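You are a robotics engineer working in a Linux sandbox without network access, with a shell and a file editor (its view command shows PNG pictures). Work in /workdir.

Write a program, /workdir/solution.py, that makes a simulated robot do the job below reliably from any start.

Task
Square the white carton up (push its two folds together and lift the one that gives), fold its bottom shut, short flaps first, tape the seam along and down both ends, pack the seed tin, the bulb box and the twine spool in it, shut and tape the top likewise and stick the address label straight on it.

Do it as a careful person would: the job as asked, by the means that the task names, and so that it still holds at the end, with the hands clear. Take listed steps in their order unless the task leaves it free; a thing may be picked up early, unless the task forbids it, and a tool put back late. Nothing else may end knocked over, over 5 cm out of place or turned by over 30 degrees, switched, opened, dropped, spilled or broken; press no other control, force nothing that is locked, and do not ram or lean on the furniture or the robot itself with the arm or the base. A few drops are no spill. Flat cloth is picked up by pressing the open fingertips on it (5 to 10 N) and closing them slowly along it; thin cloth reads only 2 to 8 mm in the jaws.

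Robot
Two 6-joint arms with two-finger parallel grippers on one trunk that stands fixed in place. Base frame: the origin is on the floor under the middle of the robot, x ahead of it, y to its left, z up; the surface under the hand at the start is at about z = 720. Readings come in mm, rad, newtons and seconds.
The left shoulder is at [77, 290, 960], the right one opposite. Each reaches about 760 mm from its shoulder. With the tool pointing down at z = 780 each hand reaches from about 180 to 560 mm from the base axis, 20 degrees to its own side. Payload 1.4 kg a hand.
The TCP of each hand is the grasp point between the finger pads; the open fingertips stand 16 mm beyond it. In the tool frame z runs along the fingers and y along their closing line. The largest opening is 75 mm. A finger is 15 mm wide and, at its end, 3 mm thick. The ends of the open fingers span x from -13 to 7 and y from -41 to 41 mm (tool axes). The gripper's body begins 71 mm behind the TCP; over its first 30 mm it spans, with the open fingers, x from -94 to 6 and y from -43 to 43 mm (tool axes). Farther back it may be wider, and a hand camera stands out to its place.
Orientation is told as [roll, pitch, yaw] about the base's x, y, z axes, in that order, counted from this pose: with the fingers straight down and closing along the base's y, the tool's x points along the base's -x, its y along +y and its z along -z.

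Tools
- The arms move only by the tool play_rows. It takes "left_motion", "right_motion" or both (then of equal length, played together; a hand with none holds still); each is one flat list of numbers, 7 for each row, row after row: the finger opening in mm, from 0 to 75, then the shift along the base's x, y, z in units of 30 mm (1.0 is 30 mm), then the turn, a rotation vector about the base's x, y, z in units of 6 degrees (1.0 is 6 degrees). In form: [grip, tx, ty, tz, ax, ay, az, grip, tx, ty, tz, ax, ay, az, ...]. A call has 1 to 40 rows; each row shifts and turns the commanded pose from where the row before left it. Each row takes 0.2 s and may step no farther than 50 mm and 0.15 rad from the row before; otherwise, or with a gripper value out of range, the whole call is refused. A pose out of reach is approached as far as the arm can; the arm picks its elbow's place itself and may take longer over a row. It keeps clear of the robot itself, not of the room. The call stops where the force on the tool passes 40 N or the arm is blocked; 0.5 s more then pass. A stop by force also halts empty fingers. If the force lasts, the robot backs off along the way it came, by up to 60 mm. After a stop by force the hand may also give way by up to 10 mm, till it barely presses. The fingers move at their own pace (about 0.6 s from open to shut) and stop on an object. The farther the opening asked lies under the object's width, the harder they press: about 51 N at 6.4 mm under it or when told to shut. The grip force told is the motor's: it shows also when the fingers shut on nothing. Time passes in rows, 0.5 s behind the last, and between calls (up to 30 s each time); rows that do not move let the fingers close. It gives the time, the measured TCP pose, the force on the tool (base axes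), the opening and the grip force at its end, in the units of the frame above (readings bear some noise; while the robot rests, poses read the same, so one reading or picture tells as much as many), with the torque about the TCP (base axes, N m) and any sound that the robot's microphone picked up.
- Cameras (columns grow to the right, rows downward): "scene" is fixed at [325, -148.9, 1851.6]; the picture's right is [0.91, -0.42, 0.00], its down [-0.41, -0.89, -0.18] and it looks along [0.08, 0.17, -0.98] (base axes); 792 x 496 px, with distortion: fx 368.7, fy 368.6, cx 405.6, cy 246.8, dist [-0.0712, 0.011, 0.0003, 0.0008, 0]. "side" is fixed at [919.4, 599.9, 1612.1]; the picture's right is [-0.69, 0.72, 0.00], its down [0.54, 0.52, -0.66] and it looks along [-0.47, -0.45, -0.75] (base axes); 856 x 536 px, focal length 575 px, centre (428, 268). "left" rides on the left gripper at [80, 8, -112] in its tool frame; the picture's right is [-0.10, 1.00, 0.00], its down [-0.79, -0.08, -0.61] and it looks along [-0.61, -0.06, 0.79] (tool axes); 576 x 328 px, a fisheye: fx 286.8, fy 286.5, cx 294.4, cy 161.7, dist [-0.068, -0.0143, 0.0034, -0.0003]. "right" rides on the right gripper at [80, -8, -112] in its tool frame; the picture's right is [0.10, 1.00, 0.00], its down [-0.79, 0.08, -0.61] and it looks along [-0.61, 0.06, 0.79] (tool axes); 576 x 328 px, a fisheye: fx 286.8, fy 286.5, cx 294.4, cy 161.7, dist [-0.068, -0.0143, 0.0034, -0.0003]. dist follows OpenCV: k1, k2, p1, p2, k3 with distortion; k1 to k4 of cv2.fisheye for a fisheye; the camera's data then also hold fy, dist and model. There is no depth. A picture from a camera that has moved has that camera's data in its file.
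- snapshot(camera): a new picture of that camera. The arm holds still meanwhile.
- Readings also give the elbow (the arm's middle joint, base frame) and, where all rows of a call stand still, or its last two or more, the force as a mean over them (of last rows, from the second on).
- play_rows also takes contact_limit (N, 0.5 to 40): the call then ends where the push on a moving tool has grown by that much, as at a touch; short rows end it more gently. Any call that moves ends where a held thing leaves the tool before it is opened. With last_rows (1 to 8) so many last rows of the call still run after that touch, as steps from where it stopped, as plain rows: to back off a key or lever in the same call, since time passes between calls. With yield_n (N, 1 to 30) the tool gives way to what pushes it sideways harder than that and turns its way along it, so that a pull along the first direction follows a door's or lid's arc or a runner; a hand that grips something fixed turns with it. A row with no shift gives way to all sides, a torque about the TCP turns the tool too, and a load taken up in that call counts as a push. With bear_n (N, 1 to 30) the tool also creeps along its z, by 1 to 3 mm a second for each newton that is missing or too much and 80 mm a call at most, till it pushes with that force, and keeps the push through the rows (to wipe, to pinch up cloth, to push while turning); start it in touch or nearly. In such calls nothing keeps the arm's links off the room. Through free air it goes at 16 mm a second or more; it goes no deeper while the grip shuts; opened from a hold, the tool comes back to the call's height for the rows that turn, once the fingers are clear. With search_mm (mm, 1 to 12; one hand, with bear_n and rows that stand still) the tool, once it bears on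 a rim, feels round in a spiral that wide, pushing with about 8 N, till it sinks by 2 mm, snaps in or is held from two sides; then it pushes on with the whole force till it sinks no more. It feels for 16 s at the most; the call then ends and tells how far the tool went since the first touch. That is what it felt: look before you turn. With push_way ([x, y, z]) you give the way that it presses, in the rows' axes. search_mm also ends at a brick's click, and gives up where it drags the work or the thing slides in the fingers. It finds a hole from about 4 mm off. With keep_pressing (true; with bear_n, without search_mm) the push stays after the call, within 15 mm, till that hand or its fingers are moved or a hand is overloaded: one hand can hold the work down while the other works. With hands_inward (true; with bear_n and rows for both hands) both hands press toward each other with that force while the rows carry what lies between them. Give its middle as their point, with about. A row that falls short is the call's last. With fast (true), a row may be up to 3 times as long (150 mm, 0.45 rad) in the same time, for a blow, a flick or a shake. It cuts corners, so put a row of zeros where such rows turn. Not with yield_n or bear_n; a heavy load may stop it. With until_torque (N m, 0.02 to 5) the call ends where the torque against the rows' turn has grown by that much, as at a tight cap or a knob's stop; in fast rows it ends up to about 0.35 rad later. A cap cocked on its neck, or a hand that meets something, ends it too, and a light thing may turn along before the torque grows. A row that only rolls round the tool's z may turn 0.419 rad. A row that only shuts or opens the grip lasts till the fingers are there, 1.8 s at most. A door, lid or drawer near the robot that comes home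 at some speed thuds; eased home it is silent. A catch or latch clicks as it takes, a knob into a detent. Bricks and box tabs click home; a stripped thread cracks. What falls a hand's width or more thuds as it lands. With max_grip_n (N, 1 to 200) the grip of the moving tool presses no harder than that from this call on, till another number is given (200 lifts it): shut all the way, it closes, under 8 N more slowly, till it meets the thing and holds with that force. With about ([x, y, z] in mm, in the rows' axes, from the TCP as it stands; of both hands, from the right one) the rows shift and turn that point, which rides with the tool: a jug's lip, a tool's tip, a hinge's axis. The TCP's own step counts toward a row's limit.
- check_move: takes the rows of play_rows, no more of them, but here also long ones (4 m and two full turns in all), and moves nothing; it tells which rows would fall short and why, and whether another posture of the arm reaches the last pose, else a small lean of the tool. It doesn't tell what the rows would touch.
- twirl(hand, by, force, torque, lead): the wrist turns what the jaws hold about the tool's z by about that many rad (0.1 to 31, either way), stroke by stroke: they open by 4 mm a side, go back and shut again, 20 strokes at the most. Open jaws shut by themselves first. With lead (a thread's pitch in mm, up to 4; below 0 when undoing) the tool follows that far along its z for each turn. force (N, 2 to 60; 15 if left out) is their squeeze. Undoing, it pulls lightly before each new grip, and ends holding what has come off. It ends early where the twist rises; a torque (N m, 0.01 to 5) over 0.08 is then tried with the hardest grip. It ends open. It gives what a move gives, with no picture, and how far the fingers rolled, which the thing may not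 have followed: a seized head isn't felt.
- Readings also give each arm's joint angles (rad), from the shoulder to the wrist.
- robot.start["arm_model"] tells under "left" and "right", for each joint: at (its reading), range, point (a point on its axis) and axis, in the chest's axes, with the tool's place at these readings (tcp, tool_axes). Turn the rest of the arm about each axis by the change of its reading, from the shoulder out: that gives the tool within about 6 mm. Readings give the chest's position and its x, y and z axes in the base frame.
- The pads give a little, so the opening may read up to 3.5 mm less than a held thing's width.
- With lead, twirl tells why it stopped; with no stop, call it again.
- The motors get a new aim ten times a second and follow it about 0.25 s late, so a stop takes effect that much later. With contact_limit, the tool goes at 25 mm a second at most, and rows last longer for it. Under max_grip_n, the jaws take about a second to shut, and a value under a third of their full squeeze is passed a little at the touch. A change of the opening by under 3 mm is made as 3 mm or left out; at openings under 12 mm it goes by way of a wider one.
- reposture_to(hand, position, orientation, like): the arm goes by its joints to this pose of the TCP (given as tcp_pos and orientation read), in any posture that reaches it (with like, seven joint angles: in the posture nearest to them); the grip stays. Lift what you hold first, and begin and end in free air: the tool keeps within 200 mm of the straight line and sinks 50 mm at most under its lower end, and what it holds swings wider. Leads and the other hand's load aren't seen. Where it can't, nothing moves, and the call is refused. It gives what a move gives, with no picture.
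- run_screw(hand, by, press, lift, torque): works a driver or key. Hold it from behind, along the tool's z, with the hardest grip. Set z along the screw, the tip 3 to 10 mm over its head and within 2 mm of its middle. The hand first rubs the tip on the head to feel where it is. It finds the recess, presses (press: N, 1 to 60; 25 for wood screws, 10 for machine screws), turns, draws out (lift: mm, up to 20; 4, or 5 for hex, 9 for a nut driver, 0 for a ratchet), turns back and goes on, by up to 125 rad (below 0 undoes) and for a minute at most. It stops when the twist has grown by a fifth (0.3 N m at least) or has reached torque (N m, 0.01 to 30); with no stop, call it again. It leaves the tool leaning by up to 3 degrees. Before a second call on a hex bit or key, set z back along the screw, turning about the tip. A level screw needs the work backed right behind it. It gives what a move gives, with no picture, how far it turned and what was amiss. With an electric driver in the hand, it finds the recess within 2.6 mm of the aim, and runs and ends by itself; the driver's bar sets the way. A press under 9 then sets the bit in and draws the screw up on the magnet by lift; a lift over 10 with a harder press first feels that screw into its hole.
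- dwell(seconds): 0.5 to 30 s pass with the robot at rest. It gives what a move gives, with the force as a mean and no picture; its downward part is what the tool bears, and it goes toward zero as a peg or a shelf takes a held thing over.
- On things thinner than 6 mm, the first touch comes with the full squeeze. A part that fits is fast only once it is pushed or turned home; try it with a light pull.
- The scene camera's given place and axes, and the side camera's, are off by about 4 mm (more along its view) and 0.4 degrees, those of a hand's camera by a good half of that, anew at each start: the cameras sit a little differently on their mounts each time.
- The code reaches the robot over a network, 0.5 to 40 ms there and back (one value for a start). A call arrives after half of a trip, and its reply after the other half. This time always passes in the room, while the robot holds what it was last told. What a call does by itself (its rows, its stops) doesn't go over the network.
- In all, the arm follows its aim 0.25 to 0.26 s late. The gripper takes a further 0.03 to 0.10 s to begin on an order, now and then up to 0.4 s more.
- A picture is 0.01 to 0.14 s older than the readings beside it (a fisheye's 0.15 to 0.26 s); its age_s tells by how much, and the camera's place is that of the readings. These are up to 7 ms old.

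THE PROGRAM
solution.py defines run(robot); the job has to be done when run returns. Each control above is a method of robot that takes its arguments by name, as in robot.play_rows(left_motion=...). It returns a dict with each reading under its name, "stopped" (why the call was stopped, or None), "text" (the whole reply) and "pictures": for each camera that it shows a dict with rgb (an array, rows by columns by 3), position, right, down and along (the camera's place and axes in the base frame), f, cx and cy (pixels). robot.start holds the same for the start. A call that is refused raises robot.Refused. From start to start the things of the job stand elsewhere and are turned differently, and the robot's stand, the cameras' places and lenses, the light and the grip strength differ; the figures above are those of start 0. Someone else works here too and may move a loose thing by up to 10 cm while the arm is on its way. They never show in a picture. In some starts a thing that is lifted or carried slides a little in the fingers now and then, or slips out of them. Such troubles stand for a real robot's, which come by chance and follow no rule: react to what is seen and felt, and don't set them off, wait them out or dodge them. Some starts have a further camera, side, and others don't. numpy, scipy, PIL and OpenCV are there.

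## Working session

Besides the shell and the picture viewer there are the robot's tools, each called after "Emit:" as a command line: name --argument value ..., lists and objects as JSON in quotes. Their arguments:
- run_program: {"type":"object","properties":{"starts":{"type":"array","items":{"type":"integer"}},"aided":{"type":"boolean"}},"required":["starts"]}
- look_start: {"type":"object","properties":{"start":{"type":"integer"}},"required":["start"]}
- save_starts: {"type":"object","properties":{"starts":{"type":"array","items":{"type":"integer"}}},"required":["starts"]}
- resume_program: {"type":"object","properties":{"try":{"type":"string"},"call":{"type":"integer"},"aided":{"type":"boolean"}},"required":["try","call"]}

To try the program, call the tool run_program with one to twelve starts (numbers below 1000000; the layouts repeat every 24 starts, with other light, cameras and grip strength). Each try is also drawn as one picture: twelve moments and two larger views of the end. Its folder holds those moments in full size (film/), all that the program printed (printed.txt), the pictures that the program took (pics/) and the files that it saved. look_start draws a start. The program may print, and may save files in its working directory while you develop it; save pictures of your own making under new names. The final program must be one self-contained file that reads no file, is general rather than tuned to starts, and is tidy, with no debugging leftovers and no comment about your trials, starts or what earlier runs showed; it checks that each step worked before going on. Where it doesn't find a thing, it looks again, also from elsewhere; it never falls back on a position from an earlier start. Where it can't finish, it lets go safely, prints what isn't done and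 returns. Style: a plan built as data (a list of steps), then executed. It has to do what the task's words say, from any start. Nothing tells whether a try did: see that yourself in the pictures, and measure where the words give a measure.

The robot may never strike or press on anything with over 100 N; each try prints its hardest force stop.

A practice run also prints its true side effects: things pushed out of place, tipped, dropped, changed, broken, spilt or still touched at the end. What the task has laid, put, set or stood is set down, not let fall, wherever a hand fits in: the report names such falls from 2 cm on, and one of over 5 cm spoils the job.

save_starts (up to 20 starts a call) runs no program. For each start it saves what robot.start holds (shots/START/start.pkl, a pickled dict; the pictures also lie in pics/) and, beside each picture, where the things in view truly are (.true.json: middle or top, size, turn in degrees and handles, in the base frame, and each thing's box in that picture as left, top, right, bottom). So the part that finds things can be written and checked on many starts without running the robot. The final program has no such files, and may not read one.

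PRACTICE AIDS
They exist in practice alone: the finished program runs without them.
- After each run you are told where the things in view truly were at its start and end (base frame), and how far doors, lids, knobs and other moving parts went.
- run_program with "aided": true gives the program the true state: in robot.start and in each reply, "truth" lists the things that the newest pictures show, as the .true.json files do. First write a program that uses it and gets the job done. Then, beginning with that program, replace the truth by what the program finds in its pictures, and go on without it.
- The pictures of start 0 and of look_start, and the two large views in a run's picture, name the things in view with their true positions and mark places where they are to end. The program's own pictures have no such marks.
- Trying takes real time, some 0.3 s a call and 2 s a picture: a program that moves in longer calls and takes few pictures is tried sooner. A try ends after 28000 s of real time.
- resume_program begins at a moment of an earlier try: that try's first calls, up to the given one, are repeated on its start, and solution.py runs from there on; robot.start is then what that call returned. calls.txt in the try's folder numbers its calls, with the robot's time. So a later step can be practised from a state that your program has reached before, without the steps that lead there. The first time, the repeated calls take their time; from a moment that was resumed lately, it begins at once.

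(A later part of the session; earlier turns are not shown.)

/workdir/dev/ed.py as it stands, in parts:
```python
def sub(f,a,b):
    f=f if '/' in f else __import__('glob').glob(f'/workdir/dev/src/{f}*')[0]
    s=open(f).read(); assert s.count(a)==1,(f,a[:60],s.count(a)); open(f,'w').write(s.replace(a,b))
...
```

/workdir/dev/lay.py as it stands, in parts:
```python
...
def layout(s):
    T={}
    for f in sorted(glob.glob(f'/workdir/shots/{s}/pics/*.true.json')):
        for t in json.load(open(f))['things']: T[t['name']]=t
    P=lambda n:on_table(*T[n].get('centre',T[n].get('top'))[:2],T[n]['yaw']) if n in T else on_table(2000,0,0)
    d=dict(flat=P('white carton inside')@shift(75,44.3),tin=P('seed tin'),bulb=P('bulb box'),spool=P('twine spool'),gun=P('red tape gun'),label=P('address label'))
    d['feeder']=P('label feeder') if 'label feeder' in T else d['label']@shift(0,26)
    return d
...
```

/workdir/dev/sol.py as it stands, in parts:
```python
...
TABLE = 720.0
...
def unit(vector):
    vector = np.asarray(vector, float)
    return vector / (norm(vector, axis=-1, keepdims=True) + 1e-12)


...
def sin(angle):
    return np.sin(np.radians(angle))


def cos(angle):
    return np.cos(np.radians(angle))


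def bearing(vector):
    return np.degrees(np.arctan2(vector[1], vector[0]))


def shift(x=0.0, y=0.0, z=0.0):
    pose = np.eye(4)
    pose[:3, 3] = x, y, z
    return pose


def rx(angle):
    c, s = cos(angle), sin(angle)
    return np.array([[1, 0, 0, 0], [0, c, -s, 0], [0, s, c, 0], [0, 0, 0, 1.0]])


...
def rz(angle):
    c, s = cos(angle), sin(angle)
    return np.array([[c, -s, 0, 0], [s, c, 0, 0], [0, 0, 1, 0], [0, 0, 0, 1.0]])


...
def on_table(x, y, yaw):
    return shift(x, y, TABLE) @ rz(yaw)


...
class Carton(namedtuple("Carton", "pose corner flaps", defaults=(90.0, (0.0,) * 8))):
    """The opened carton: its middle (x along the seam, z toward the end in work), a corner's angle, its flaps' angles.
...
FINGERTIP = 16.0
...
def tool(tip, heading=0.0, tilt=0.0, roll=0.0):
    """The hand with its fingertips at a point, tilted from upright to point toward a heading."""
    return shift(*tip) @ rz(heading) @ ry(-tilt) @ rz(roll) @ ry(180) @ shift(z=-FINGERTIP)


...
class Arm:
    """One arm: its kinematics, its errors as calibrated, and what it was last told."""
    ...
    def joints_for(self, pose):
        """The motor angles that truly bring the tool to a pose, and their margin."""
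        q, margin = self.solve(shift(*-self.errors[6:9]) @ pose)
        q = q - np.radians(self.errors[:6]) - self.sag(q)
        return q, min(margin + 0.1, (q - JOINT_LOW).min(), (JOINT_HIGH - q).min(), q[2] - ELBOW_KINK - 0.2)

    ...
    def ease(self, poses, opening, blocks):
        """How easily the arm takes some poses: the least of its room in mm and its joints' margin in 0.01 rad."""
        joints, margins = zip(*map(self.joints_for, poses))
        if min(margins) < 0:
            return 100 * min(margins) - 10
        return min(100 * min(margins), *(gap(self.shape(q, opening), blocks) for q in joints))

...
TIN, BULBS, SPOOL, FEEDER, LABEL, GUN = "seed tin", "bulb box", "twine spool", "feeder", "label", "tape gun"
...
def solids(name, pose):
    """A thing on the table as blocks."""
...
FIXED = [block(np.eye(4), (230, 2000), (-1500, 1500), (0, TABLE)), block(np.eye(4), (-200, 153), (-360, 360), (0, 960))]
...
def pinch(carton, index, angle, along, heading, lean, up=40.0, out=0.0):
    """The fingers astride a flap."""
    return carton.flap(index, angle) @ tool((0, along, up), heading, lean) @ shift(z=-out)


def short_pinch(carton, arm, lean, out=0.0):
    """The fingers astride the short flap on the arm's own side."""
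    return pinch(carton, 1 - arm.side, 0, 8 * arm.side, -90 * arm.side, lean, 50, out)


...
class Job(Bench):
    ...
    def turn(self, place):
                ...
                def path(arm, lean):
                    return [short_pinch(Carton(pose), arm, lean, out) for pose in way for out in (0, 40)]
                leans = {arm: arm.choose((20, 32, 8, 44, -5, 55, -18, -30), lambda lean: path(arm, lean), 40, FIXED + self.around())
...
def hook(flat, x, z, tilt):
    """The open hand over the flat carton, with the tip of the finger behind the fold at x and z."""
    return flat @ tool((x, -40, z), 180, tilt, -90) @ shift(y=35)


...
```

```bash
cd /workdir; cat dev/dry.py dev/harness.py dev/build.py dev/common.py dev/ed.py dev/l.sh dev/m.py dev/lay.py; cat dev/dry_extra.py
```

```text
"""dry.py starts... [steps=a:b]: ideal robot, looks return the expected state; prints thin margins and clearances"""
import sys; sys.path.insert(0,'/workdir/dev')
import sol as S, numpy as np, time, traceback
from sol import *
from lay import layout
import pickle, collections
opt=dict(a.split('=') for a in sys.argv[1:] if '=' in a); lo,hi=map(int,opt.get('steps','0:99').split(':'))
def one(s):
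    L=layout(s); d=pickle.load(open(f'/workdir/shots/{s}/start.pkl','rb')); notes=collections.OrderedDict(); clock=[0]
    if L['gun'][0,3]>1500: L['gun']=on_table(600,300,5)
    class Rb: start=d
    class J(Job):
        def move(self,*legs,speed=150.,**o):
            moving=[a for a in self.arms if any(a in l for l in legs)]; clock[0]+=.5
            f=sys._getframe(1)
            while f.f_code.co_name in('travel','go','shut','park'): f=f.f_back
            for l in legs:
                q0={a:a.aim for a in self.arms}; clock[0]+=.2*len(self.rows(moving,l,l.get('speed',speed)))
                for a in self.arms: a.joints=a.aim; a.width=a.grip or self.w
                if not lo<=self.k<hi: continue
                def note(what,v): k=(self.k,f.f_code.co_name,f.f_lineno,what); notes[k]=min(notes.get(k,99),v)
                for u in (.33,.67,1):
                    sh={a:a.shape(q0[a]+(a.aim-q0[a])*u,a.grip) for a in self.arms}
                    if (g:=apart(*sh.values()))<8: note('apart',round(g))
                    for a in moving:
                        for n,b in [('board',self.board),('body',FIXED[1:])]+[(n,solids(n,p)) for n,p in self.things.items()]:
                            if (g:=gap(sh[a],b))<6 and not(n==f.f_locals.get('name')): note(a.name[0]+':'+n,round(g))
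                        if (g:=gap(sh[a][:50],FIXED[:1]))<8: note(a.name[0]+':table',round(g))
                for a in moving:
                    if (m:=a.joints_for(a.goal)[1])<.03: note(a.name[0]+':m'+str(np.argmin(np.r_[np.minimum(a.aim-JOINT_LOW,JOINT_HIGH-a.aim),m+1e-3])+1),round(float(m),2))
        def wait(self,*a): clock[0]+=.5
        def settle(self,*a,**k): clock[0]+=3
        def scene(self): return None
        def glance(self,*a): return [None]
        def see_flat(self): return self.flat
        def see_carton(self,**e): self.carton=self.carton._replace(**e); return self.carton
        def glimpse(self,f): self.carton=self.carton.folded(f)
        def see(self,n): return self.things[n]
        def close_on(self,arm,name,grasp,width,force): self.w=width; Job.close_on(self,arm,name,grasp,width,force); self.w=width
        def check_flaps(self,*a): pass
        def slide(self,a,b,*r):
            Job.slide(self,a,b,*r)
            if not self.carton:
                rim=np.c_[FLAT_POINTS,np.zeros(len(FLAT_POINTS))]; g=min(gap(moved(between(a,b,u),rim),self.around()) for u in np.linspace(.1,1,10))
                self.flat=b; notes[(self.k,'slide',len(notes),'gap')]=round(g)
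        def shift_thing(self,arm,name,k): Job.shift_thing(self,arm,name,k); notes[(self.k,'shifted',0,name)]=self.things[name][:2,3].round().tolist()
    exec(open('/workdir/dev/dry_extra.py').read(),globals(),dict(J=J))
    j=J(Rb); j.flat=L['flat']; j.w=3; S.find_thing=lambda p,n:j.things[n]
    for a in j.arms: a.aim=a.joints=PARKED; a.sent=a.links(PARKED)[6]
    j.things={TIN:L['tin'],BULBS:L['bulb'],SPOOL:L['spool'],GUN:L['gun']@shift(141,-50),LABEL:L['label']@rz(90),FEEDER:L['label']@rz(90)@shift(26)}
    j.board=find_board(Picture(d['pictures']['scene']),j.flat); t=time.time()
    for j.k,(what,step,*args) in list(enumerate(PLAN))[2:hi]:
        try: step(j,*args)
        except Failed as e: notes[(j.k,'FAILED',traceback.extract_tb(e.__traceback__)[1].lineno,what)]=str(e); break
    print('start',s,f'{clock[0]:.0f}s cpu {time.time()-t:.0f}s goal y',j.flat_goal is not None and j.flat_goal[1,3],'|',*[f'{k[0]}.{k[1]}:{k[2]} {k[3]} {v};' for k,v in notes.items() if k[0]>=lo or k[1]=='FAILED'],flush=True)
if __name__=='__main__':
    from multiprocessing import Pool
    ss=[int(a) for a in sys.argv[1:] if '=' not in a] or range(24)
    Pool(2).map(one,ss,1)
# ================= dev harness
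import pickle, os, sys, traceback, copy
np.set_printoptions(precision=1,suppress=True,linewidth=200)
LOG=open('log.txt','w')
def log(*a):
    print(f'[{SPY.n} {SPY.t:.0f}s]',*a,file=LOG,flush=True)
class Spy:
    def __init__(s,robot): s.r=robot; s.start=robot.start; s.Refused=robot.Refused; s.n=0; s.t=0; s.truth={}; s.calls=[]; s.k=0; s.W=np.eye(4)
    def __getattr__(s,name):
        def call(**k):
            s.n+=1
            try: r=getattr(s.r,name)(**k)
            except s.Refused as e: log('REFUSED',name,e); raise
            s.t=r.get('time_s',s.t)
            if name=='snapshot':
                s.fresh={t['name']:t for t in r.get('truth',[])}; s.truth.update(s.fresh)
            if r.get('stopped'): log('STOP',r['stopped'])
            if name!='snapshot':
                extra=[l for l in r['text'].split('\n') if not l.startswith(('left_','right_','time_s','chest','left joints','right joints','stops so far','stopped in'))]
                if extra: log('TEXT',extra)
            s.calls.append((s.n,name,k,{a:b for a,b in r.items() if a not in('pictures','text')}))
            return r
        return call
SPY=None
def tr(job,*names,cams=('scene','side'),tag=''):
    """picture(s) + truth in the program's frame"""
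    from PIL import Image
    T={}
    for c in cams:
        r=SPY.snapshot(camera=c); T.update(SPY.fresh); d=r['pictures'][c]; im=d['rgb']
        if c in('scene','side'):
            p=Picture(d); ctr=np.array(FOCUS,float); u,v=p.project(ctr); h=p.focal[0]*FOCUS_R/norm(p.pose[:3,3]-ctr)
            up=p.project(ctr+[30,0,0])-[u,v]; ang=bearing(up)+90 if c=='scene' else 0
            M=cv2.getRotationMatrix2D((float(u),float(v)),float(ang),200/h); M[:,2]+=[200-u,200-v]; im=cv2.warpAffine(im,M,(400,400),flags=cv2.INTER_CUBIC)
        else: im=im[::-1,::-1]
        os.makedirs('v',exist_ok=True); Image.fromarray(im).save(f'v/{SPY.k:03d}_{tag}_{c}.png')
    SPY.k+=1; out=[]
    for n,t in T.items():
        m=n.replace('white carton ','')
        if 'now' in t and 'angles' in names and abs(t['now'])>.5: out.append(''.join(w[0] for w in m.split()[:2])+f"={t['now']:g}")
    out.sort()
    for n,t in T.items():
        m=n.replace('white carton ','')
        if m in names: out.append(f"| {m} {carry(SPY.W,t.get('centre',t.get('top')))} yaw {t.get('yaw')} tilt {t.get('tilt')} {t.get('foot_top_z','')}"+(f" h{carry(SPY.W,t['handles'][0])}" if 'handles' in t else ''))
    log(f'#{SPY.k-1}',tag,*out); return T
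FOCUS=[460,0,800]; FOCUS_R=290
def st(job,tag=''):
    log(tag,*[f'{a.name[0]} tip{a.tip} lag{a.lag} w{a.width} F{a.force};' for a in job.arms if norm(a.aim-PARKED)>.01])
def gauge(job):
    T=SPY.start.get('truth')
    if T:
        t={t['name']:t for t in T}['white carton inside']; F=shift(*t['top'][:2],TABLE)@rz(t['yaw'])@shift(75,44.3); SPY.W=job.flat@inverse(F)
    log('errors',job.left.errors,job.right.errors,'flat',job.flat[:2,3],bearing(job.flat[:,0]))
def run(robot):
    global SPY
    SPY=Spy(robot); steps=list(STEPS); first=0
    if 'from' in OPT:
        d,k=OPT['from'].split(':'); first=int(k)
        state=pickle.load(open(f'/workdir/runs/{d}/state{first}.pkl','rb'))
        job=Job.__new__(Job); job.__dict__.update(state['job']); job.robot=SPY
        job.left,job.right=job.arms=Arm('left',1),Arm('right',-1)
        for a,s in zip(job.arms,state['arms']): a.__dict__.update({k:v for k,v in s.items() if k not in('friction','droop') or 'push' in s})
        SPY.n,SPY.W,SPY.t=state['n'],state['W'],state['t']
    else: job=Job(SPY)
    try:
        for i,step in enumerate(steps+[None]):
            if i<first: continue
            pickle.dump(dict(job={k:v for k,v in job.__dict__.items() if k not in('robot','left','right','arms')},arms=[a.__dict__ for a in job.arms],n=SPY.n,W=SPY.W,t=SPY.t),open(f'state{i}.pkl','wb'))
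            if step is None or str(i)==OPT.get('until'): log('== end',i); break
            log('== step',i,step[0]); step[1](job,*step[2:])
    except Exception:
        log("EXC",[l.strip()[:110] for l in traceback.format_exc().split(chr(10)) if l.strip() and l.strip()[0] not in "~^"][-5:]); print('EXC')
    pickle.dump(SPY.calls,open('calls.pkl','wb'))
#!/usr/bin/env python3
"""build.py final | build.py dev [exp.py] [from=RUN:STEP] [until=STEP]"""
import sys,glob
src='\n\n'.join(open(f).read() for f in sorted(glob.glob('/workdir/dev/src/*.py')))
open('/workdir/dev/sol.py','w').write(src)
if len(sys.argv)>1:
    if sys.argv[1]=='dev':
        opt=dict(a.split('=',1) for a in sys.argv[2:] if '=' in a)
        src+='\n\nOPT=%r\n'%opt+open('/workdir/dev/harness.py').read()
        for a in sys.argv[2:]:
            if '=' not in a: src+='\n'+open(a).read()
    open('/workdir/solution.py','w').write(src)
compile(src,'solution.py','exec')
FOCUS=[490,30,860]; FOCUS_R=220
def look(j,tag='look'):
    T=tr(j,'angles','inside',tag=tag,cams=('scene',)); t=T['white carton inside']
    w=([t['now'] for n,t in T.items() if n.endswith(('left wall','right wall'))]+[87.5])[0]
    return Carton(SPY.W@shift(*t['top'][:2],TABLE+126)@rz(t['yaw'])@shift(77*cos(w))@rz(180),180-w)
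def pinch(C,i,b,along,heading,lean,r=40,out=0): return C.flap(i,b)@tool((0,along,r),heading,lean)@shift(z=-out)
def onflap(C,i,b,r,along=0,rest=0,peak=12):
    F=C.flap(i,b); return carry(F,[3,along,r]),-F[:3,0]*(230,320)[i%2]/r*np.clip((b-rest)/(peak-rest),0,1)
def reporter(j,D):
    def rep(tag,cams=('scene',)): log(tag,*[x for a in j.arms if norm(a.aim-PARKED)>.01 for x in (carry(inverse(D),a.tip),a.lag@D[:3,:3],a.width)]); return tr(j,'angles','inside',tag=tag,cams=cams)
    return rep
def chk(j,C,flaps,skip): pass
def grasp(phi,u,flip,deep=0): return shift(u-141,HANDLE,-deep)@rz(180*flip)@ry(-phi)@ry(180)
def gunat(D,s,z,th,y=0): return D@shift(s,y,z)@ry(-th)@rz(180)@rx(90)
def taper(j,D,g,off=(0,-3,12.5)):
    L,R=j.arms; L.held=moved(inverse(g),GUN_SHAPE); L.point=carry(inverse(g),[0,0,0]); ex=D[:3,0]; E=D@shift(*-np.array(off))
    def go(s,z,th,fz=0,fs=0,speed=40,tag=None):
        j.move({L:Order(gunat(E,s,z,th)@g,push=fs*ex-fz*Z),'rows':2},speed=speed)
        G=inverse(E)@L.pose@inverse(g); out=[(s,z,th,fz,fs),'at',G[:3,3],round(bearing([-G[0,0],-G[2,0]]),1)]
        if tag:
            T=tr(j,'inside',tag=tag); [log(n,T[n]) for n in T if 'tape' in n and 'gun' not in n]
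            if 'red tape gun' in T: out+=['t-m',(carry(SPY.W,T['red tape gun']['centre'])-carry(L.pose@inverse(g),[-141,50,0]))@D[:3,:3]]
        if tag or fz or fs: log(*out)
        if norm(G[:3,3]-[s,0,z])>22: raise Failed('off')
    return go
def sub(f,a,b):
    f=f if '/' in f else __import__('glob').glob(f'/workdir/dev/src/{f}*')[0]
    s=open(f).read(); assert s.count(a)==1,(f,a[:60],s.count(a)); open(f,'w').write(s.replace(a,b))
def between(f,a,b,new):
    f=f if '/' in f else __import__('glob').glob(f'/workdir/dev/src/{f}*')[0]
    s=open(f).read(); assert s.count(a)==1,(f,a[:60],s.count(a)); i=s.index(a); k=s.index(b,i+1) if b else len(s); open(f,'w').write(s[:i]+new+s[k:])
#!/bin/bash
# l.sh [glob for montage] [cols] : log of last run
rm -f /workdir/v/a.png; d=$(ls -d /workdir/runs/* | tail -1); echo $d; cut -c1-${W:-240} $d/log.txt | sed 's/  */ /g; s/\[ /[/g; s/ \]/]/g; s/ tilt None//'
[ -n "$1" ] && python3 /workdir/dev/m.py a ${2:-4} ${3:-1} $(eval ls $d/v/$1 2>/dev/null) 2>/dev/null
#!/usr/bin/env python3
"""m.py out cols scale file[:x0,y0,x1,y1] ..."""
import sys
from PIL import Image, ImageDraw
out,cols,sc=sys.argv[1],int(sys.argv[2]),float(sys.argv[3]); ims=[]
for a in sys.argv[4:]:
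    f,*c=a.split(':'); im=Image.open(f).convert('RGB')
    if c and c[0]: im=im.crop([int(v) for v in c[0].split(',')])
    if len(c)>1: im=im.point(lambda v:int(255*(v/255)**float(c[1])))
    im=im.resize((int(im.width*sc),int(im.height*sc)),Image.LANCZOS); ImageDraw.Draw(im).text((3,3),f.split('/')[-1][:-4],fill=(255,255,0)); ims.append(im)
w=max(i.width for i in ims);h=max(i.height for i in ims)
M=Image.new('RGB',(w*min(cols,len(ims)),h*((len(ims)+cols-1)//cols)))
for k,i in enumerate(ims): M.paste(i,(k%cols*w,k//cols*h))
M.save('/workdir/v/'+out+'.png')
import sys,json,glob; sys.path.insert(0,'/workdir/dev')
from sol import *
def layout(s):
    T={}
    for f in sorted(glob.glob(f'/workdir/shots/{s}/pics/*.true.json')):
        for t in json.load(open(f))['things']: T[t['name']]=t
    P=lambda n:on_table(*T[n].get('centre',T[n].get('top'))[:2],T[n]['yaw']) if n in T else on_table(2000,0,0)
    d=dict(flat=P('white carton inside')@shift(75,44.3),tin=P('seed tin'),bulb=P('bulb box'),spool=P('twine spool'),gun=P('red tape gun'),label=P('address label'))
    d['feeder']=P('label feeder') if 'label feeder' in T else d['label']@shift(0,26)
    return d
if __name__=='__main__':
    S=.22; W,H=int(1400*S),int(720*S); ims=[]
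    for s in range(24):
        L=layout(s); im=np.full((H,W,3),255,np.uint8)
        px=lambda p:np.int32(np.stack([(700-p[...,1])*S,(920-p[...,0])*S],-1)*16)
        for x in range(300,901,100): cv2.line(im,tuple(px(np.array([x,700.]))),tuple(px(np.array([x,-700.]))),(225,225,225),1,shift=4)
        for y in range(-600,601,200): cv2.line(im,tuple(px(np.array([0.,y]))),tuple(px(np.array([1000.,y]))),(225,225,225) if y else (150,150,150),1,shift=4)
        def box(P,x0,x1,y0,y1,c): cv2.polylines(im,[px(carry(P,[[x0,y0,0],[x1,y0,0],[x1,y1,0],[x0,y1,0]]))],True,c,1,cv2.LINE_AA,shift=4)
        box(L['flat'],-180,180,-126,126,(0,0,0)); box(L['flat'],172,180,-50,50,(0,0,255)); box(L['tin'],-47,47,-28,28,(0,150,0)); box(L['bulb'],-52,52,-28,28,(150,0,150)); box(L['spool'],-22,22,-22,22,(0,130,200)); box(L['feeder'],-60,60,-59,59,(200,0,0)); box(L['label'],-38,38,-57,57,(200,150,0))
        box(L['gun'],-153,-20,-27,-6,(0,0,255)); box(L['gun'],-18,90,-46,62,(0,0,255)); box(L['gun'],90,153,-62,-20,(0,0,255))
        cv2.putText(im,str(s),(2,14),0,.5,(0,0,0)); im[-1]=im[:,-1]=0; ims.append(im)
    cv2.imwrite('/workdir/v/a.png',np.vstack([np.hstack(ims[i:i+4]) for i in range(0,24,4)]))
```

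View /workdir/start0/pics/000_scene.png

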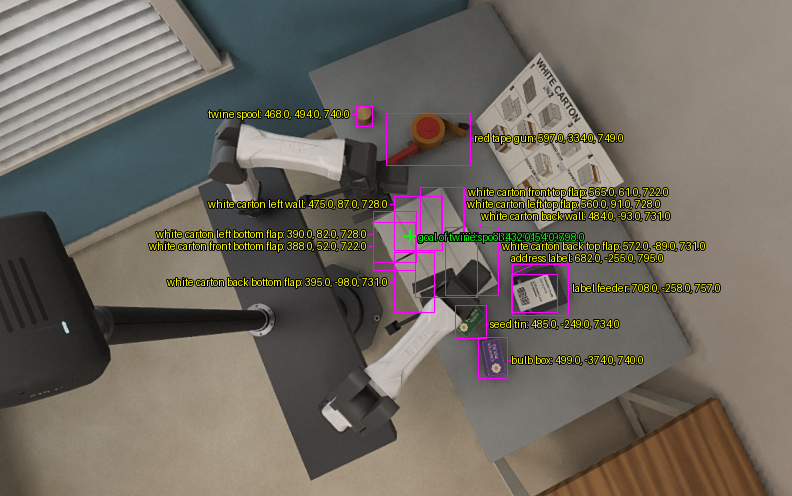

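```bash
cd /workdir; cat dev/e15.py | head -70; ls runs | tail -30 | tr '\n' ' '; ls runs/074_start9 runs/074_start9/pics | head -40
```

```text
FOCUS=[480,30,860]; FOCUS_R=220
def pinch(C,a,p,corner=90,out=0,up=-8,grip=None):
    return Order(C@rx(90)@shift(-a.side*105)@ry(90-corner)@shift(0,-97,up)@tool((0,0,0),90,90-p)@shift(z=-out),grip)
def seam(j,tag='look'):
    T=tr(j,'angles','inside',tag=tag); t=T['white carton inside']
    w=([t['now'] for n,t in T.items() if n.endswith(('left wall','right wall'))]+[87.5])[0]
    return SPY.W@shift(*t['top'][:2],TABLE+176.5)@rz(t['yaw'])@shift(77*cos(w))@rz(180)
def turn(j):
    L,R=j.arms; C=shift(436.8,1.7,TABLE+126)@rz(-89)@rx(180); G=shift(490,30,TABLE+126)@rz(38-180)@rx(180)
    at=lambda u,z=0:shift(z=z)@nudged(C,difference(C,G)*u); p={L:-42,R:-20}
    both=lambda C,**k:{a:pinch(C,a,p[a],**k) for a in j.arms}
    j.move({a:Order(a.joints_for(o.to)[0],40) for a,o in both(C,out=60).items()},{**both(C),'speed':50})
    j.move({**{a:Order(None,0) for a in j.arms},'rows':6},max_grip_n=25)
    for a in j.arms: a.load=(0.85,np.array([0,0,100.]))
    j.move(*[both(at(u,8)) for u in np.linspace(0,1,7)],speed=60); st(j); log([a.joints_for(a.goal)[1] for a in j.arms])
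    for a in j.arms: a.load=(0,np.array([0,0,100.]))
    j.move(both(G),{**{a:Order(None,60) for a in j.arms},'rows':3},speed=30); j.move({L:pinch(G,L,-45,out=60),R:nudged(R.goal,np.r_[0,0,50,20*sin(38),-20*cos(38),0])}); j.park(); seam(j)
def onflap(D,side,b,r,along=0,rest=0):
    W=D@rz(side); half,dz,M=((106.5,-3.5,230),(77,0,320))[side//90%2]
    n=np.array([cos(b),0,sin(b)]); p=np.array([half-r*sin(b),along,dz+r*cos(b)])+3*n
    return carry(W,p),-W[:3,:3]@n*M/r*np.clip((b-rest)/(12+.75*rest),0,1)
def reporter(j,D):
    def rep(tag,cams=('scene',)): log(tag,*[x for a in j.arms for x in (carry(inverse(D),a.tip),a.lag@D[:3,:3])]); return tr(j,'angles','inside',tag=tag,cams=cams)
    return rep
def brace(j):
    L,R=j.arms; D=seam(j); h=bearing(D[:,0]); rep=reporter(j,D)
    G=lambda out=0:D@shift(-50,-77,45)@tool((0,0,0),0,66)@shift(z=-out)
    def push(side,b,y,rest=0): p,f=onflap(D,side,b,60,y*cos(side),rest); return Order(tool(p,h-90,np.interp(y,[-55,0,35],[52,35,22]) if b>20 else 52),0,f)
    both=lambda o:{L:o,R:Order(G(),push=-o.push*[.7,.7,0])}
    j.move({R:Order(R.joints_for(shift(z=60)@G())[0],40),L:Order(L.joints_for(shift(z=45)@push(0,-25,-55).to)[0],0)},{R:G(),L:push(0,-18,-55),'speed':50})
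    j.move({R:Order(None,0),'rows':6},max_grip_n=25); rep('grip')
    for bs in (((0,-55),(12,-55),(25,-55)),((45,-45),(65,-30),(85,-15),(110,-15))): j.move(*[both(push(0,*b)) for b in bs],speed=50); rep('far')
    j.move(*[both(push(0,b,-15,110)) for b in (80,50)],{L:shift(z=70)@push(0,50,-15).to},{L:shift(z=45)@push(180,-25,25).to},{L:push(180,-18,25)})
    for bs in (((0,25),(12,25),(25,20)),((45,15),(65,10),(85,10),(110,10))): j.move(*[both(push(180,*b)) for b in bs],speed=50); rep('near')
    j.move(*[both(push(180,b,10,110)) for b in (80,50)],{L:shift(z=70)@push(180,50,10).to},{R:Order(None,40),'rows':3},{R:shift(z=60)@G()}); j.park()
def fold(j):
    L,R=j.arms; D=seam(j); h=bearing(D[:,0]); rep=reporter(j,D)
    def near(b): p,f=onflap(D,180,b,45,25,55); return Order(tool(p,h+10,58),0,f)
    def far(b,r=58,extra=0): p,f=onflap(D,0,b,r,10,55); return Order(tool(p,h-90,30)@shift(y=-39),75,f-extra*Z)
    L.point=np.array([0,39,16.])
    j.move({a:Order(a.joints_for(shift(z=60)@o.to)[0],o.grip) for a,o in ((L,far(45)),(R,near(35)))},{L:far(45),R:near(40)})
    j.move(*[{L:far(b),R:near(c)} for b,c in ((50,60),(55,80),(62,98))],speed=50); rep('half')
    j.move({L:far(75,62)},{L:far(85,67)},{L:far(94,67)},speed=40); rep('both'); L.point=16*Z
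    def G(b,out=0): return D@shift(-70,-77)@rx(-b)@shift(z=40)@tool((0,0,0),0,70)@shift(z=-out)
    j.move({L:far(94,67,3.5),R:near(70).to},{R:shift(*D[:3,:3]@[-90,0,30])@near(70).to},{R:Order(G(0,60),30)},{R:G(0),'speed':50}); j.move({R:Order(None,0),'rows':6},max_grip_n=40); rep('grip')
    for bs in ((15,30),(50,70)): j.move(*[{R:Order(G(b),push=-1*Z)} for b in bs],speed=60); rep('roll',('scene','side'))
    def left(b,r=60,rest=0): p,f=onflap(D,90,b,r,0,rest); return Order(tool(p,h-90,55),0,f)
    j.move({L:shift(z=110)@L.goal},{L:Order(shift(z=50)@left(-20).to,0)},{L:left(-15)}); rep('out')
    for bs in ((0,12,30),(45,60,75,90)): j.move(*[{L:left(b),R:Order(G(65),push=-left(b).push*[.6,.6,0])} for b in bs],speed=40); rep('left')
    j.move(*[{L:left(b).to} for b in (70,50,25)],{L:shift(z=60)@left(25).to},{R:G(50)},{R:G(36)},{R:Order(None,20),'rows':3},{R:G(36,70)},speed=80); j.park(); seam(j)
STEPS=[('x',None)]*6+[('turn',turn),('brace',brace),('fold',fold)]
047_start9 048_start9 049_start9 050_start9 051_start9 052_start9 053_start9 054_start9 055_start9 056_start9 057_start9 058_start9 059_start9 060_start9 061_start9 062_start9 063_start9 064_start9 065_start9 066_start9 067_start9 068_start9 069_start9 070_start9 071_start9 072_start9 073_start9 074_start9 075_start9 076_start9 runs/074_start9:
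calls.pkl
calls.txt
film
film.png
log.txt
pics
printed.txt
solution.py
state17.pkl
state18.pkl
v

runs/074_start9/pics:
345_scene.json
345_scene.png
346_scene.json
346_scene.png
349_side.json
349_side.png
351_side.json
351_side.png
353_side.json
353_side.png
355_side.json
355_side.png
357_side.json
357_side.png
359_side.json
359_side.png
361_side.json
361_side.png
365_scene.json
365_scene.png
366_side.json
366_side.png
```

```bash
cd /workdir; python3 - <<'E'
import sys; sys.path.insert(0,'dev')
from ed import *
sub('55','''    """The fingers astride the short flap on the arm's own side."""
    return pinch(carton, 1 - arm.side, 0, 8 * arm.side, -90 * arm.side, lean, 50, out)
''','''    """The fingers astride the short flap on the arm's own side; drawn back, they point away from the shoulder."""
    hand = pinch(carton, 1 - arm.side, 0, 8 * arm.side, -90 * arm.side, lean, 50, out)
    tilt = out / 2.4 * hand[:2, 1] @ unit(arm.base[:2] - hand[:2, 3])
    return hand @ shift(z=FINGERTIP) @ rx(tilt) @ shift(z=-FINGERTIP)
''')
sub('55','for out in (0, 40)]','for out in (0, 48)]')
E
python3 dev/build.py; OMP_NUM_THREADS=1 python3 dev/dry.py 9 0
```

```text
start 0 855s cpu 16s goal y 30.0 | 3.shifted:0 seed tin [400.0, -320.0]; 6.slide:1 gap 34; 7.square_up:1129 apart 1; 7.square_up:1130 apart 3; 7.square_up:1131 r:m7 -0.04; 8.grip_short_flaps:1139 r:m7 -2.87; 11.fold_long_flaps:1277 apart 5; 11.fold_long_flaps:1278 apart 7; 17.lower_into:1399 l:m7 -0.11; 17.lower_into:1405 l:m7 -0.11; 20.fold_long_flaps:1277 apart 1; 20.fold_long_flaps:1278 apart 4; 22.stick_label:1447 r:label -2;
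start 9 863s cpu 17s goal y 40.0 | 2.shifted:0 bulb box [480.0, -500.0]; 6.slide:1 gap 15; 6.slide:2 gap 36; 7.square_up:1129 apart 0; 7.square_up:1130 apart 2; 7.square_up:1131 r:m7 -0.11; 8.grip_short_flaps:1139 r:m7 -2.88; 11.fold_long_flaps:1277 apart 5; 11.fold_long_flaps:1278 apart 7; 17.lower_into:1399 l:m7 -0.11; 17.lower_into:1405 l:m7 -0.11; 20.fold_long_flaps:1277 apart 1; 20.fold_long_flaps:1278 apart 4; 22.stick_label:1447 r:label -2;
```

```bash
cd /workdir; OMP_NUM_THREADS=1 python3 dev/dry.py > v/dry.txt; python3 - <<'E'
import re
for l in sorted(open('/workdir/v/dry.txt'),key=lambda l:int(l.split()[1])):
    h,t=l.split('|'); it=[x.strip() for x in t.split(';') if x.strip()]
    it=[x for x in it if not re.match(r'(7.square_up:\d+ (apart \d|r:m7)|8.grip.* r:m7 -2|(11|20).fold_long.* apart \d|17.lower.* l:m7|22.stick.* r:label)',x)]
    print(h.replace('start ','').replace('goal ',''),'|','; '.join(re.sub(r':\d+ ',' ',x) for x in it))
E
```

```text
0 855s cpu 16s y 30.0  | 3.shifted seed tin [400.0, -320.0]; 6.slide gap 34
1 828s cpu 16s y 30.0  | 6.slide gap 53; 14.turn_over r:label 5; 14.turn_over r:feeder -11; 14.turn_over r:label 2; 14.turn_over r:feeder -9; 14.turn_over r:label 1; 14.turn_over r:feeder -21; 14.turn_over r:label -2; 14.turn_over r:feeder -21; 15.close_on r:label 5
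2 863s cpu 16s y 60.0  | 2.shifted bulb box [480.0, -460.0]; 6.slide gap 44; 7.square_up apart -3; 15.close_on r:feeder -5; 17.pick l:m4 -0.19
3 833s cpu 16s y 30.0  | 6.slide gap 60
4 907s cpu 17s y 60.0  | 2.shifted bulb box [480.0, -440.0]; 3.close_on r:label -4; 3.shifted seed tin [440.0, -320.0]; 4.shifted twine spool [400.0, 380.0]; 6.slide gap 39; 7.square_up apart -3; 14.turn_over r:label -6; 14.turn_over r:feeder -2; 14.turn_over r:label -15; 14.turn_over r:label -3; 14.turn_over r:label -13; 14.turn_over r:feeder -3; 14.turn_over r:label -11; 14.turn_over r:feeder -4; 15.close_on r:label -6; 15.close_on r:feeder 5; 15.close_on r:feeder 5; 16.pick r:m4 0.02; 21.whole_strip r:label 1; 21.whole_strip r:label -10; 21.whole_strip r:feeder 3; 21.whole_strip r:label -12; 21.whole_strip r:feeder 3
5 836s cpu 15s y 30.0  | 6.slide gap 84
6 120s cpu 3s y 80.0  | 3.pick r:m6 -0.07; 3.close_on r:label 6; 3.shifted seed tin [420.0, -520.0]; 4.shifted twine spool [400.0, 400.0]; 6.slide gap 40; 7.FAILED square the carton up the right hand cannot reach [490. 176. 842.]
7 862s cpu 16s y 30.0  | 3.shifted seed tin [460.0, -440.0]; 6.slide gap 77; 14.turn_over r:feeder -3; 14.turn_over r:feeder -3; 17.pick l:m4 -0.02
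8 895s cpu 16s y 30.0  | 3.close_on r:label 5; 3.shifted seed tin [420.0, -320.0]; 4.shifted twine spool [400.0, 340.0]; 6.slide gap 61; 14.turn_over r:label 3; 14.turn_over r:label -10; 14.turn_over r:label -10
9 863s cpu 17s y 40.0  | 2.shifted bulb box [480.0, -500.0]; 6.slide gap 15; 6.slide gap 36
10 85s cpu 2s y 110.0  | 6.slide gap 21; 6.slide r:m7 -0.11; 6.slide gap 25; 7.FAILED square the carton up the right hand cannot reach [490. 163. 878.]
11 906s cpu 17s y 70.0  | 3.shifted seed tin [400.0, -320.0]; 4.shifted twine spool [400.0, 380.0]; 6.slide gap 13; 6.slide gap 28; 7.square_up apart -9; 7.square_up apart -5
12 840s cpu 16s y 30.0  | 6.slide gap 13; 6.slide gap 56; 14.turn_over r:feeder 2; 14.turn_over r:feeder -9; 14.turn_over r:feeder -9; 16.pick r:m4 -0.09
13 835s cpu 15s y 30.0  | 6.slide gap 72; 16.pick r:m4 -0.02
14 871s cpu 17s y 70.0  | 3.shifted seed tin [400.0, -380.0]; 4.shifted twine spool [400.0, 540.0]; 5.set_down l:twine spool -7; 5.set_down l:twine spool 2; 5.set_down l:twine spool -14; 6.slide gap 59; 7.square_up apart -9; 7.square_up apart -5; 12.close_on l:twine spool -18; 12.close_on l:twine spool 3; 12.close_on l:twine spool -4; 12.set_down l:twine spool -7; 12.set_down l:twine spool 3; 12.set_down l:twine spool -13; 14.turn_over r:label 5; 14.turn_over r:label 4; 17.pick l:m4 -0.1
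15 850s cpu 17s y 40.0  | 6.slide gap 12; 6.slide gap 69; 14.turn_over r:label -3; 14.turn_over r:label -3
16 833s cpu 16s y 30.0  | 6.slide gap 33; 14.turn_over r:label 2; 14.turn_over r:feeder -1; 14.turn_over r:feeder 5; 14.turn_over r:label 0; 14.turn_over r:feeder -4; 14.turn_over r:label -3; 14.turn_over r:feeder -21; 14.turn_over r:label -2; 14.turn_over r:feeder -22
17 859s cpu 16s y 30.0  | 3.shifted seed tin [460.0, -540.0]; 6.slide gap 83
18 850s cpu 17s y 40.0  | 6.slide gap 13; 6.slide gap 69; 14.turn_over r:label -4; 14.turn_over r:label -4; 14.turn_over r:label -4; 14.turn_over r:label -13; 14.turn_over r:feeder -4; 14.turn_over r:label -11; 14.turn_over r:feeder -4; 21.whole_strip r:label 4; 21.whole_strip r:label -4; 21.whole_strip r:label -5
19 857s cpu 16s y 30.0  | 3.shifted seed tin [420.0, -320.0]; 6.slide gap 76
20 96s cpu 2s y 80.0  | 3.shifted seed tin [420.0, -320.0]; 6.slide gap 30; 7.FAILED square the carton up the right hand cannot reach [490. 176. 842.]
21 113s cpu 3s y 90.0  | 3.shifted seed tin [440.0, -320.0]; 6.slide r:m7 -0.03; 6.slide gap 35; 6.slide gap 49; 7.FAILED square the carton up the right hand cannot reach [490. 186. 842.]
22 826s cpu 15s y 30.0  | 6.slide gap 37
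23 847s cpu 17s y 30.0  | 3.shifted seed tin [400.0, -500.0]; 6.slide gap 39; 14.turn_over r:label -5; 14.turn_over r:label -5; 17.pick l:m4 -0.03
```

```bash
cd /workdir; cat > dev/s12.py <<'E'
import sys; sys.path.insert(0,'/workdir/dev')
from sol import *
from lay import layout
L_,R=Arm('left',1),Arm('right',-1)
def flip(carton,arm,up,roll,apart=0):
    wall=shift(z=up)@carton.wall(1-arm.side)
    return wall @ shift(1.5 + apart, -4 * arm.side, -25) @ rx(-45 * arm.side) @ tool((0, 0, 0), 180, 71 - apart / 2, arm.side * (165 - roll))
for s in range(24):
    L=layout(s); lab=L['label']@rz(90); B=solids(LABEL,lab)+solids(FEEDER,lab@shift(26))
    print(s,(lab@shift(26))[:2,3].round(),round(bearing(lab[:,0])),'hook',[[round(R.ease([hook(on_table(530,y,yaw),192,0,17)],70,B)) for y in (30,50)] for yaw in (-90,-100,-110)],
      'flip',[[round(R.ease([flip(Carton(shift(465,y,TABLE+126)@rz(h)),R,*a) for a in ((28,135),(-27,184),(10,175,45))],0,B)) for y in (0,30,60)] for h in (90,80)])
for yaw in (-90,-100,-110): print(yaw,[[round(R.joints_for(shift(z=z)@hook(on_table(530,y,yaw),28+150*cos(a),150*sin(a)-a/10,t))[1],2) for a,t,z in ((139,50,0),(117,45,0),(75,37,80))] for y in (30,50)])
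for h in (90,80): print(h,[[round(a.ease([flip(Carton(shift(465,y,TABLE+126)@rz(h)),a,*k) for k in ((0,0),(50,0),(50,60),(28,135),(-27,184),(10,175,45))],0,FIXED[1:])) for a in (L_,R)] for y in (0,30,60)])
E
python3 dev/s12.py | sed 's/np.float64//g'
```

```text
0 [ 708. -258.] -6 hook [[52, 62], [86, 91], [109, 108]] flip [[34, 43, 38], [13, 9, 8]]
1 [ 531. -320.] 0 hook [[53, 67], [53, 73], [60, 80]] flip [[-19, 11, 38], [-10, 8, 8]]
2 [ 682. -254.] -25 hook [[34, 43], [66, 75], [102, 108]] flip [[34, 43, 38], [13, 9, 8]]
3 [ 678. -390.] -28 hook [[71, 67], [92, 91], [109, 108]] flip [[34, 43, 38], [13, 9, 8]]
4 [ 577. -254.] 0 hook [[-13, 7], [-5, 9], [13, 25]] flip [[-11, -11, -11], [11, 9, 8]]
5 [ 653. -389.] -24 hook [[71, 67], [92, 91], [109, 108]] flip [[34, 43, 38], [13, 9, 8]]
6 [ 547. -245.] -15 hook [[-22, -3], [-22, -14], [-2, 2]] flip [[-26, -26, -26], [-8, -11, -11]]
7 [ 571. -334.] 2 hook [[68, 67], [70, 89], [78, 97]] flip [[-3, 27, 38], [13, 9, 8]]
8 [ 591. -290.] -11 hook [[14, 34], [22, 40], [43, 60]] flip [[-11, -10, 19], [13, 9, 8]]
9 [ 661. -255.] -9 hook [[13, 30], [41, 50], [78, 84]] flip [[34, 43, 38], [13, 9, 8]]
10 [ 515. -207.] -9 hook [[-39, -33], [-30, -28], [-22, -22]] flip [[-16, -26, -26], [-6, -26, -21]]
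11 [ 620. -217.] 32 hook [[-16, 1], [1, 16], [32, 41]] flip [[16, 0, 9], [13, 9, 8]]
12 [ 580. -299.] 29 hook [[33, 50], [47, 65], [68, 85]] flip [[-11, 15, 38], [13, 9, 8]]
13 [ 579. -375.] 11 hook [[71, 67], [92, 91], [109, 108]] flip [[34, 43, 38], [13, 9, 8]]
14 [ 616. -249.] -15 hook [[-4, 2], [3, 14], [37, 44]] flip [[-4, 4, 11], [13, 9, 8]]
15 [ 600. -283.] -15 hook [[5, 24], [21, 36], [40, 56]] flip [[-10, -3, 11], [13, 9, 8]]
16 [ 553. -316.] 1 hook [[49, 67], [50, 70], [58, 77]] flip [[-23, 7, 37], [-3, 9, 8]]
17 [ 631. -320.] 0 hook [[57, 67], [69, 86], [94, 108]] flip [[23, 43, 38], [13, 9, 8]]
18 [ 574. -283.] -16 hook [[7, 26], [10, 29], [28, 46]] flip [[-11, -11, 5], [8, 9, 8]]
19 [ 629. -346.] -1 hook [[71, 67], [90, 91], [109, 108]] flip [[34, 43, 38], [13, 9, 8]]
20 [ 653. -197.] 26 hook [[0, -2], [19, 28], [55, 62]] flip [[34, 43, 32], [13, 9, 8]]
21 [ 599. -246.] -32 hook [[-4, -3], [-3, 4], [25, 35]] flip [[-11, -11, -4], [13, 9, 8]]
22 [ 622. -327.] 26 hook [[71, 67], [90, 91], [109, 108]] flip [[30, 43, 38], [13, 9, 8]]
23 [ 608. -264.] 24 hook [[15, 34], [28, 46], [47, 64]] flip [[-11, 0, 19], [13, 9, 8]]
-90 [[(0.25), (0.27), (-0.1)], [(0.04), (0.11), (-0.11)]]
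-100 [[(0.42), (0.5), (0.49)], [(0.28), (0.4), (0.42)]]
-110 [[(0.53), (0.65), (0.71)], [(0.41), (0.55), (0.68)]]
90 [[30, 30], [18, 36], [-15, 38]]
80 [[-25, 13], [-55, 9], [-89, 8]]
```

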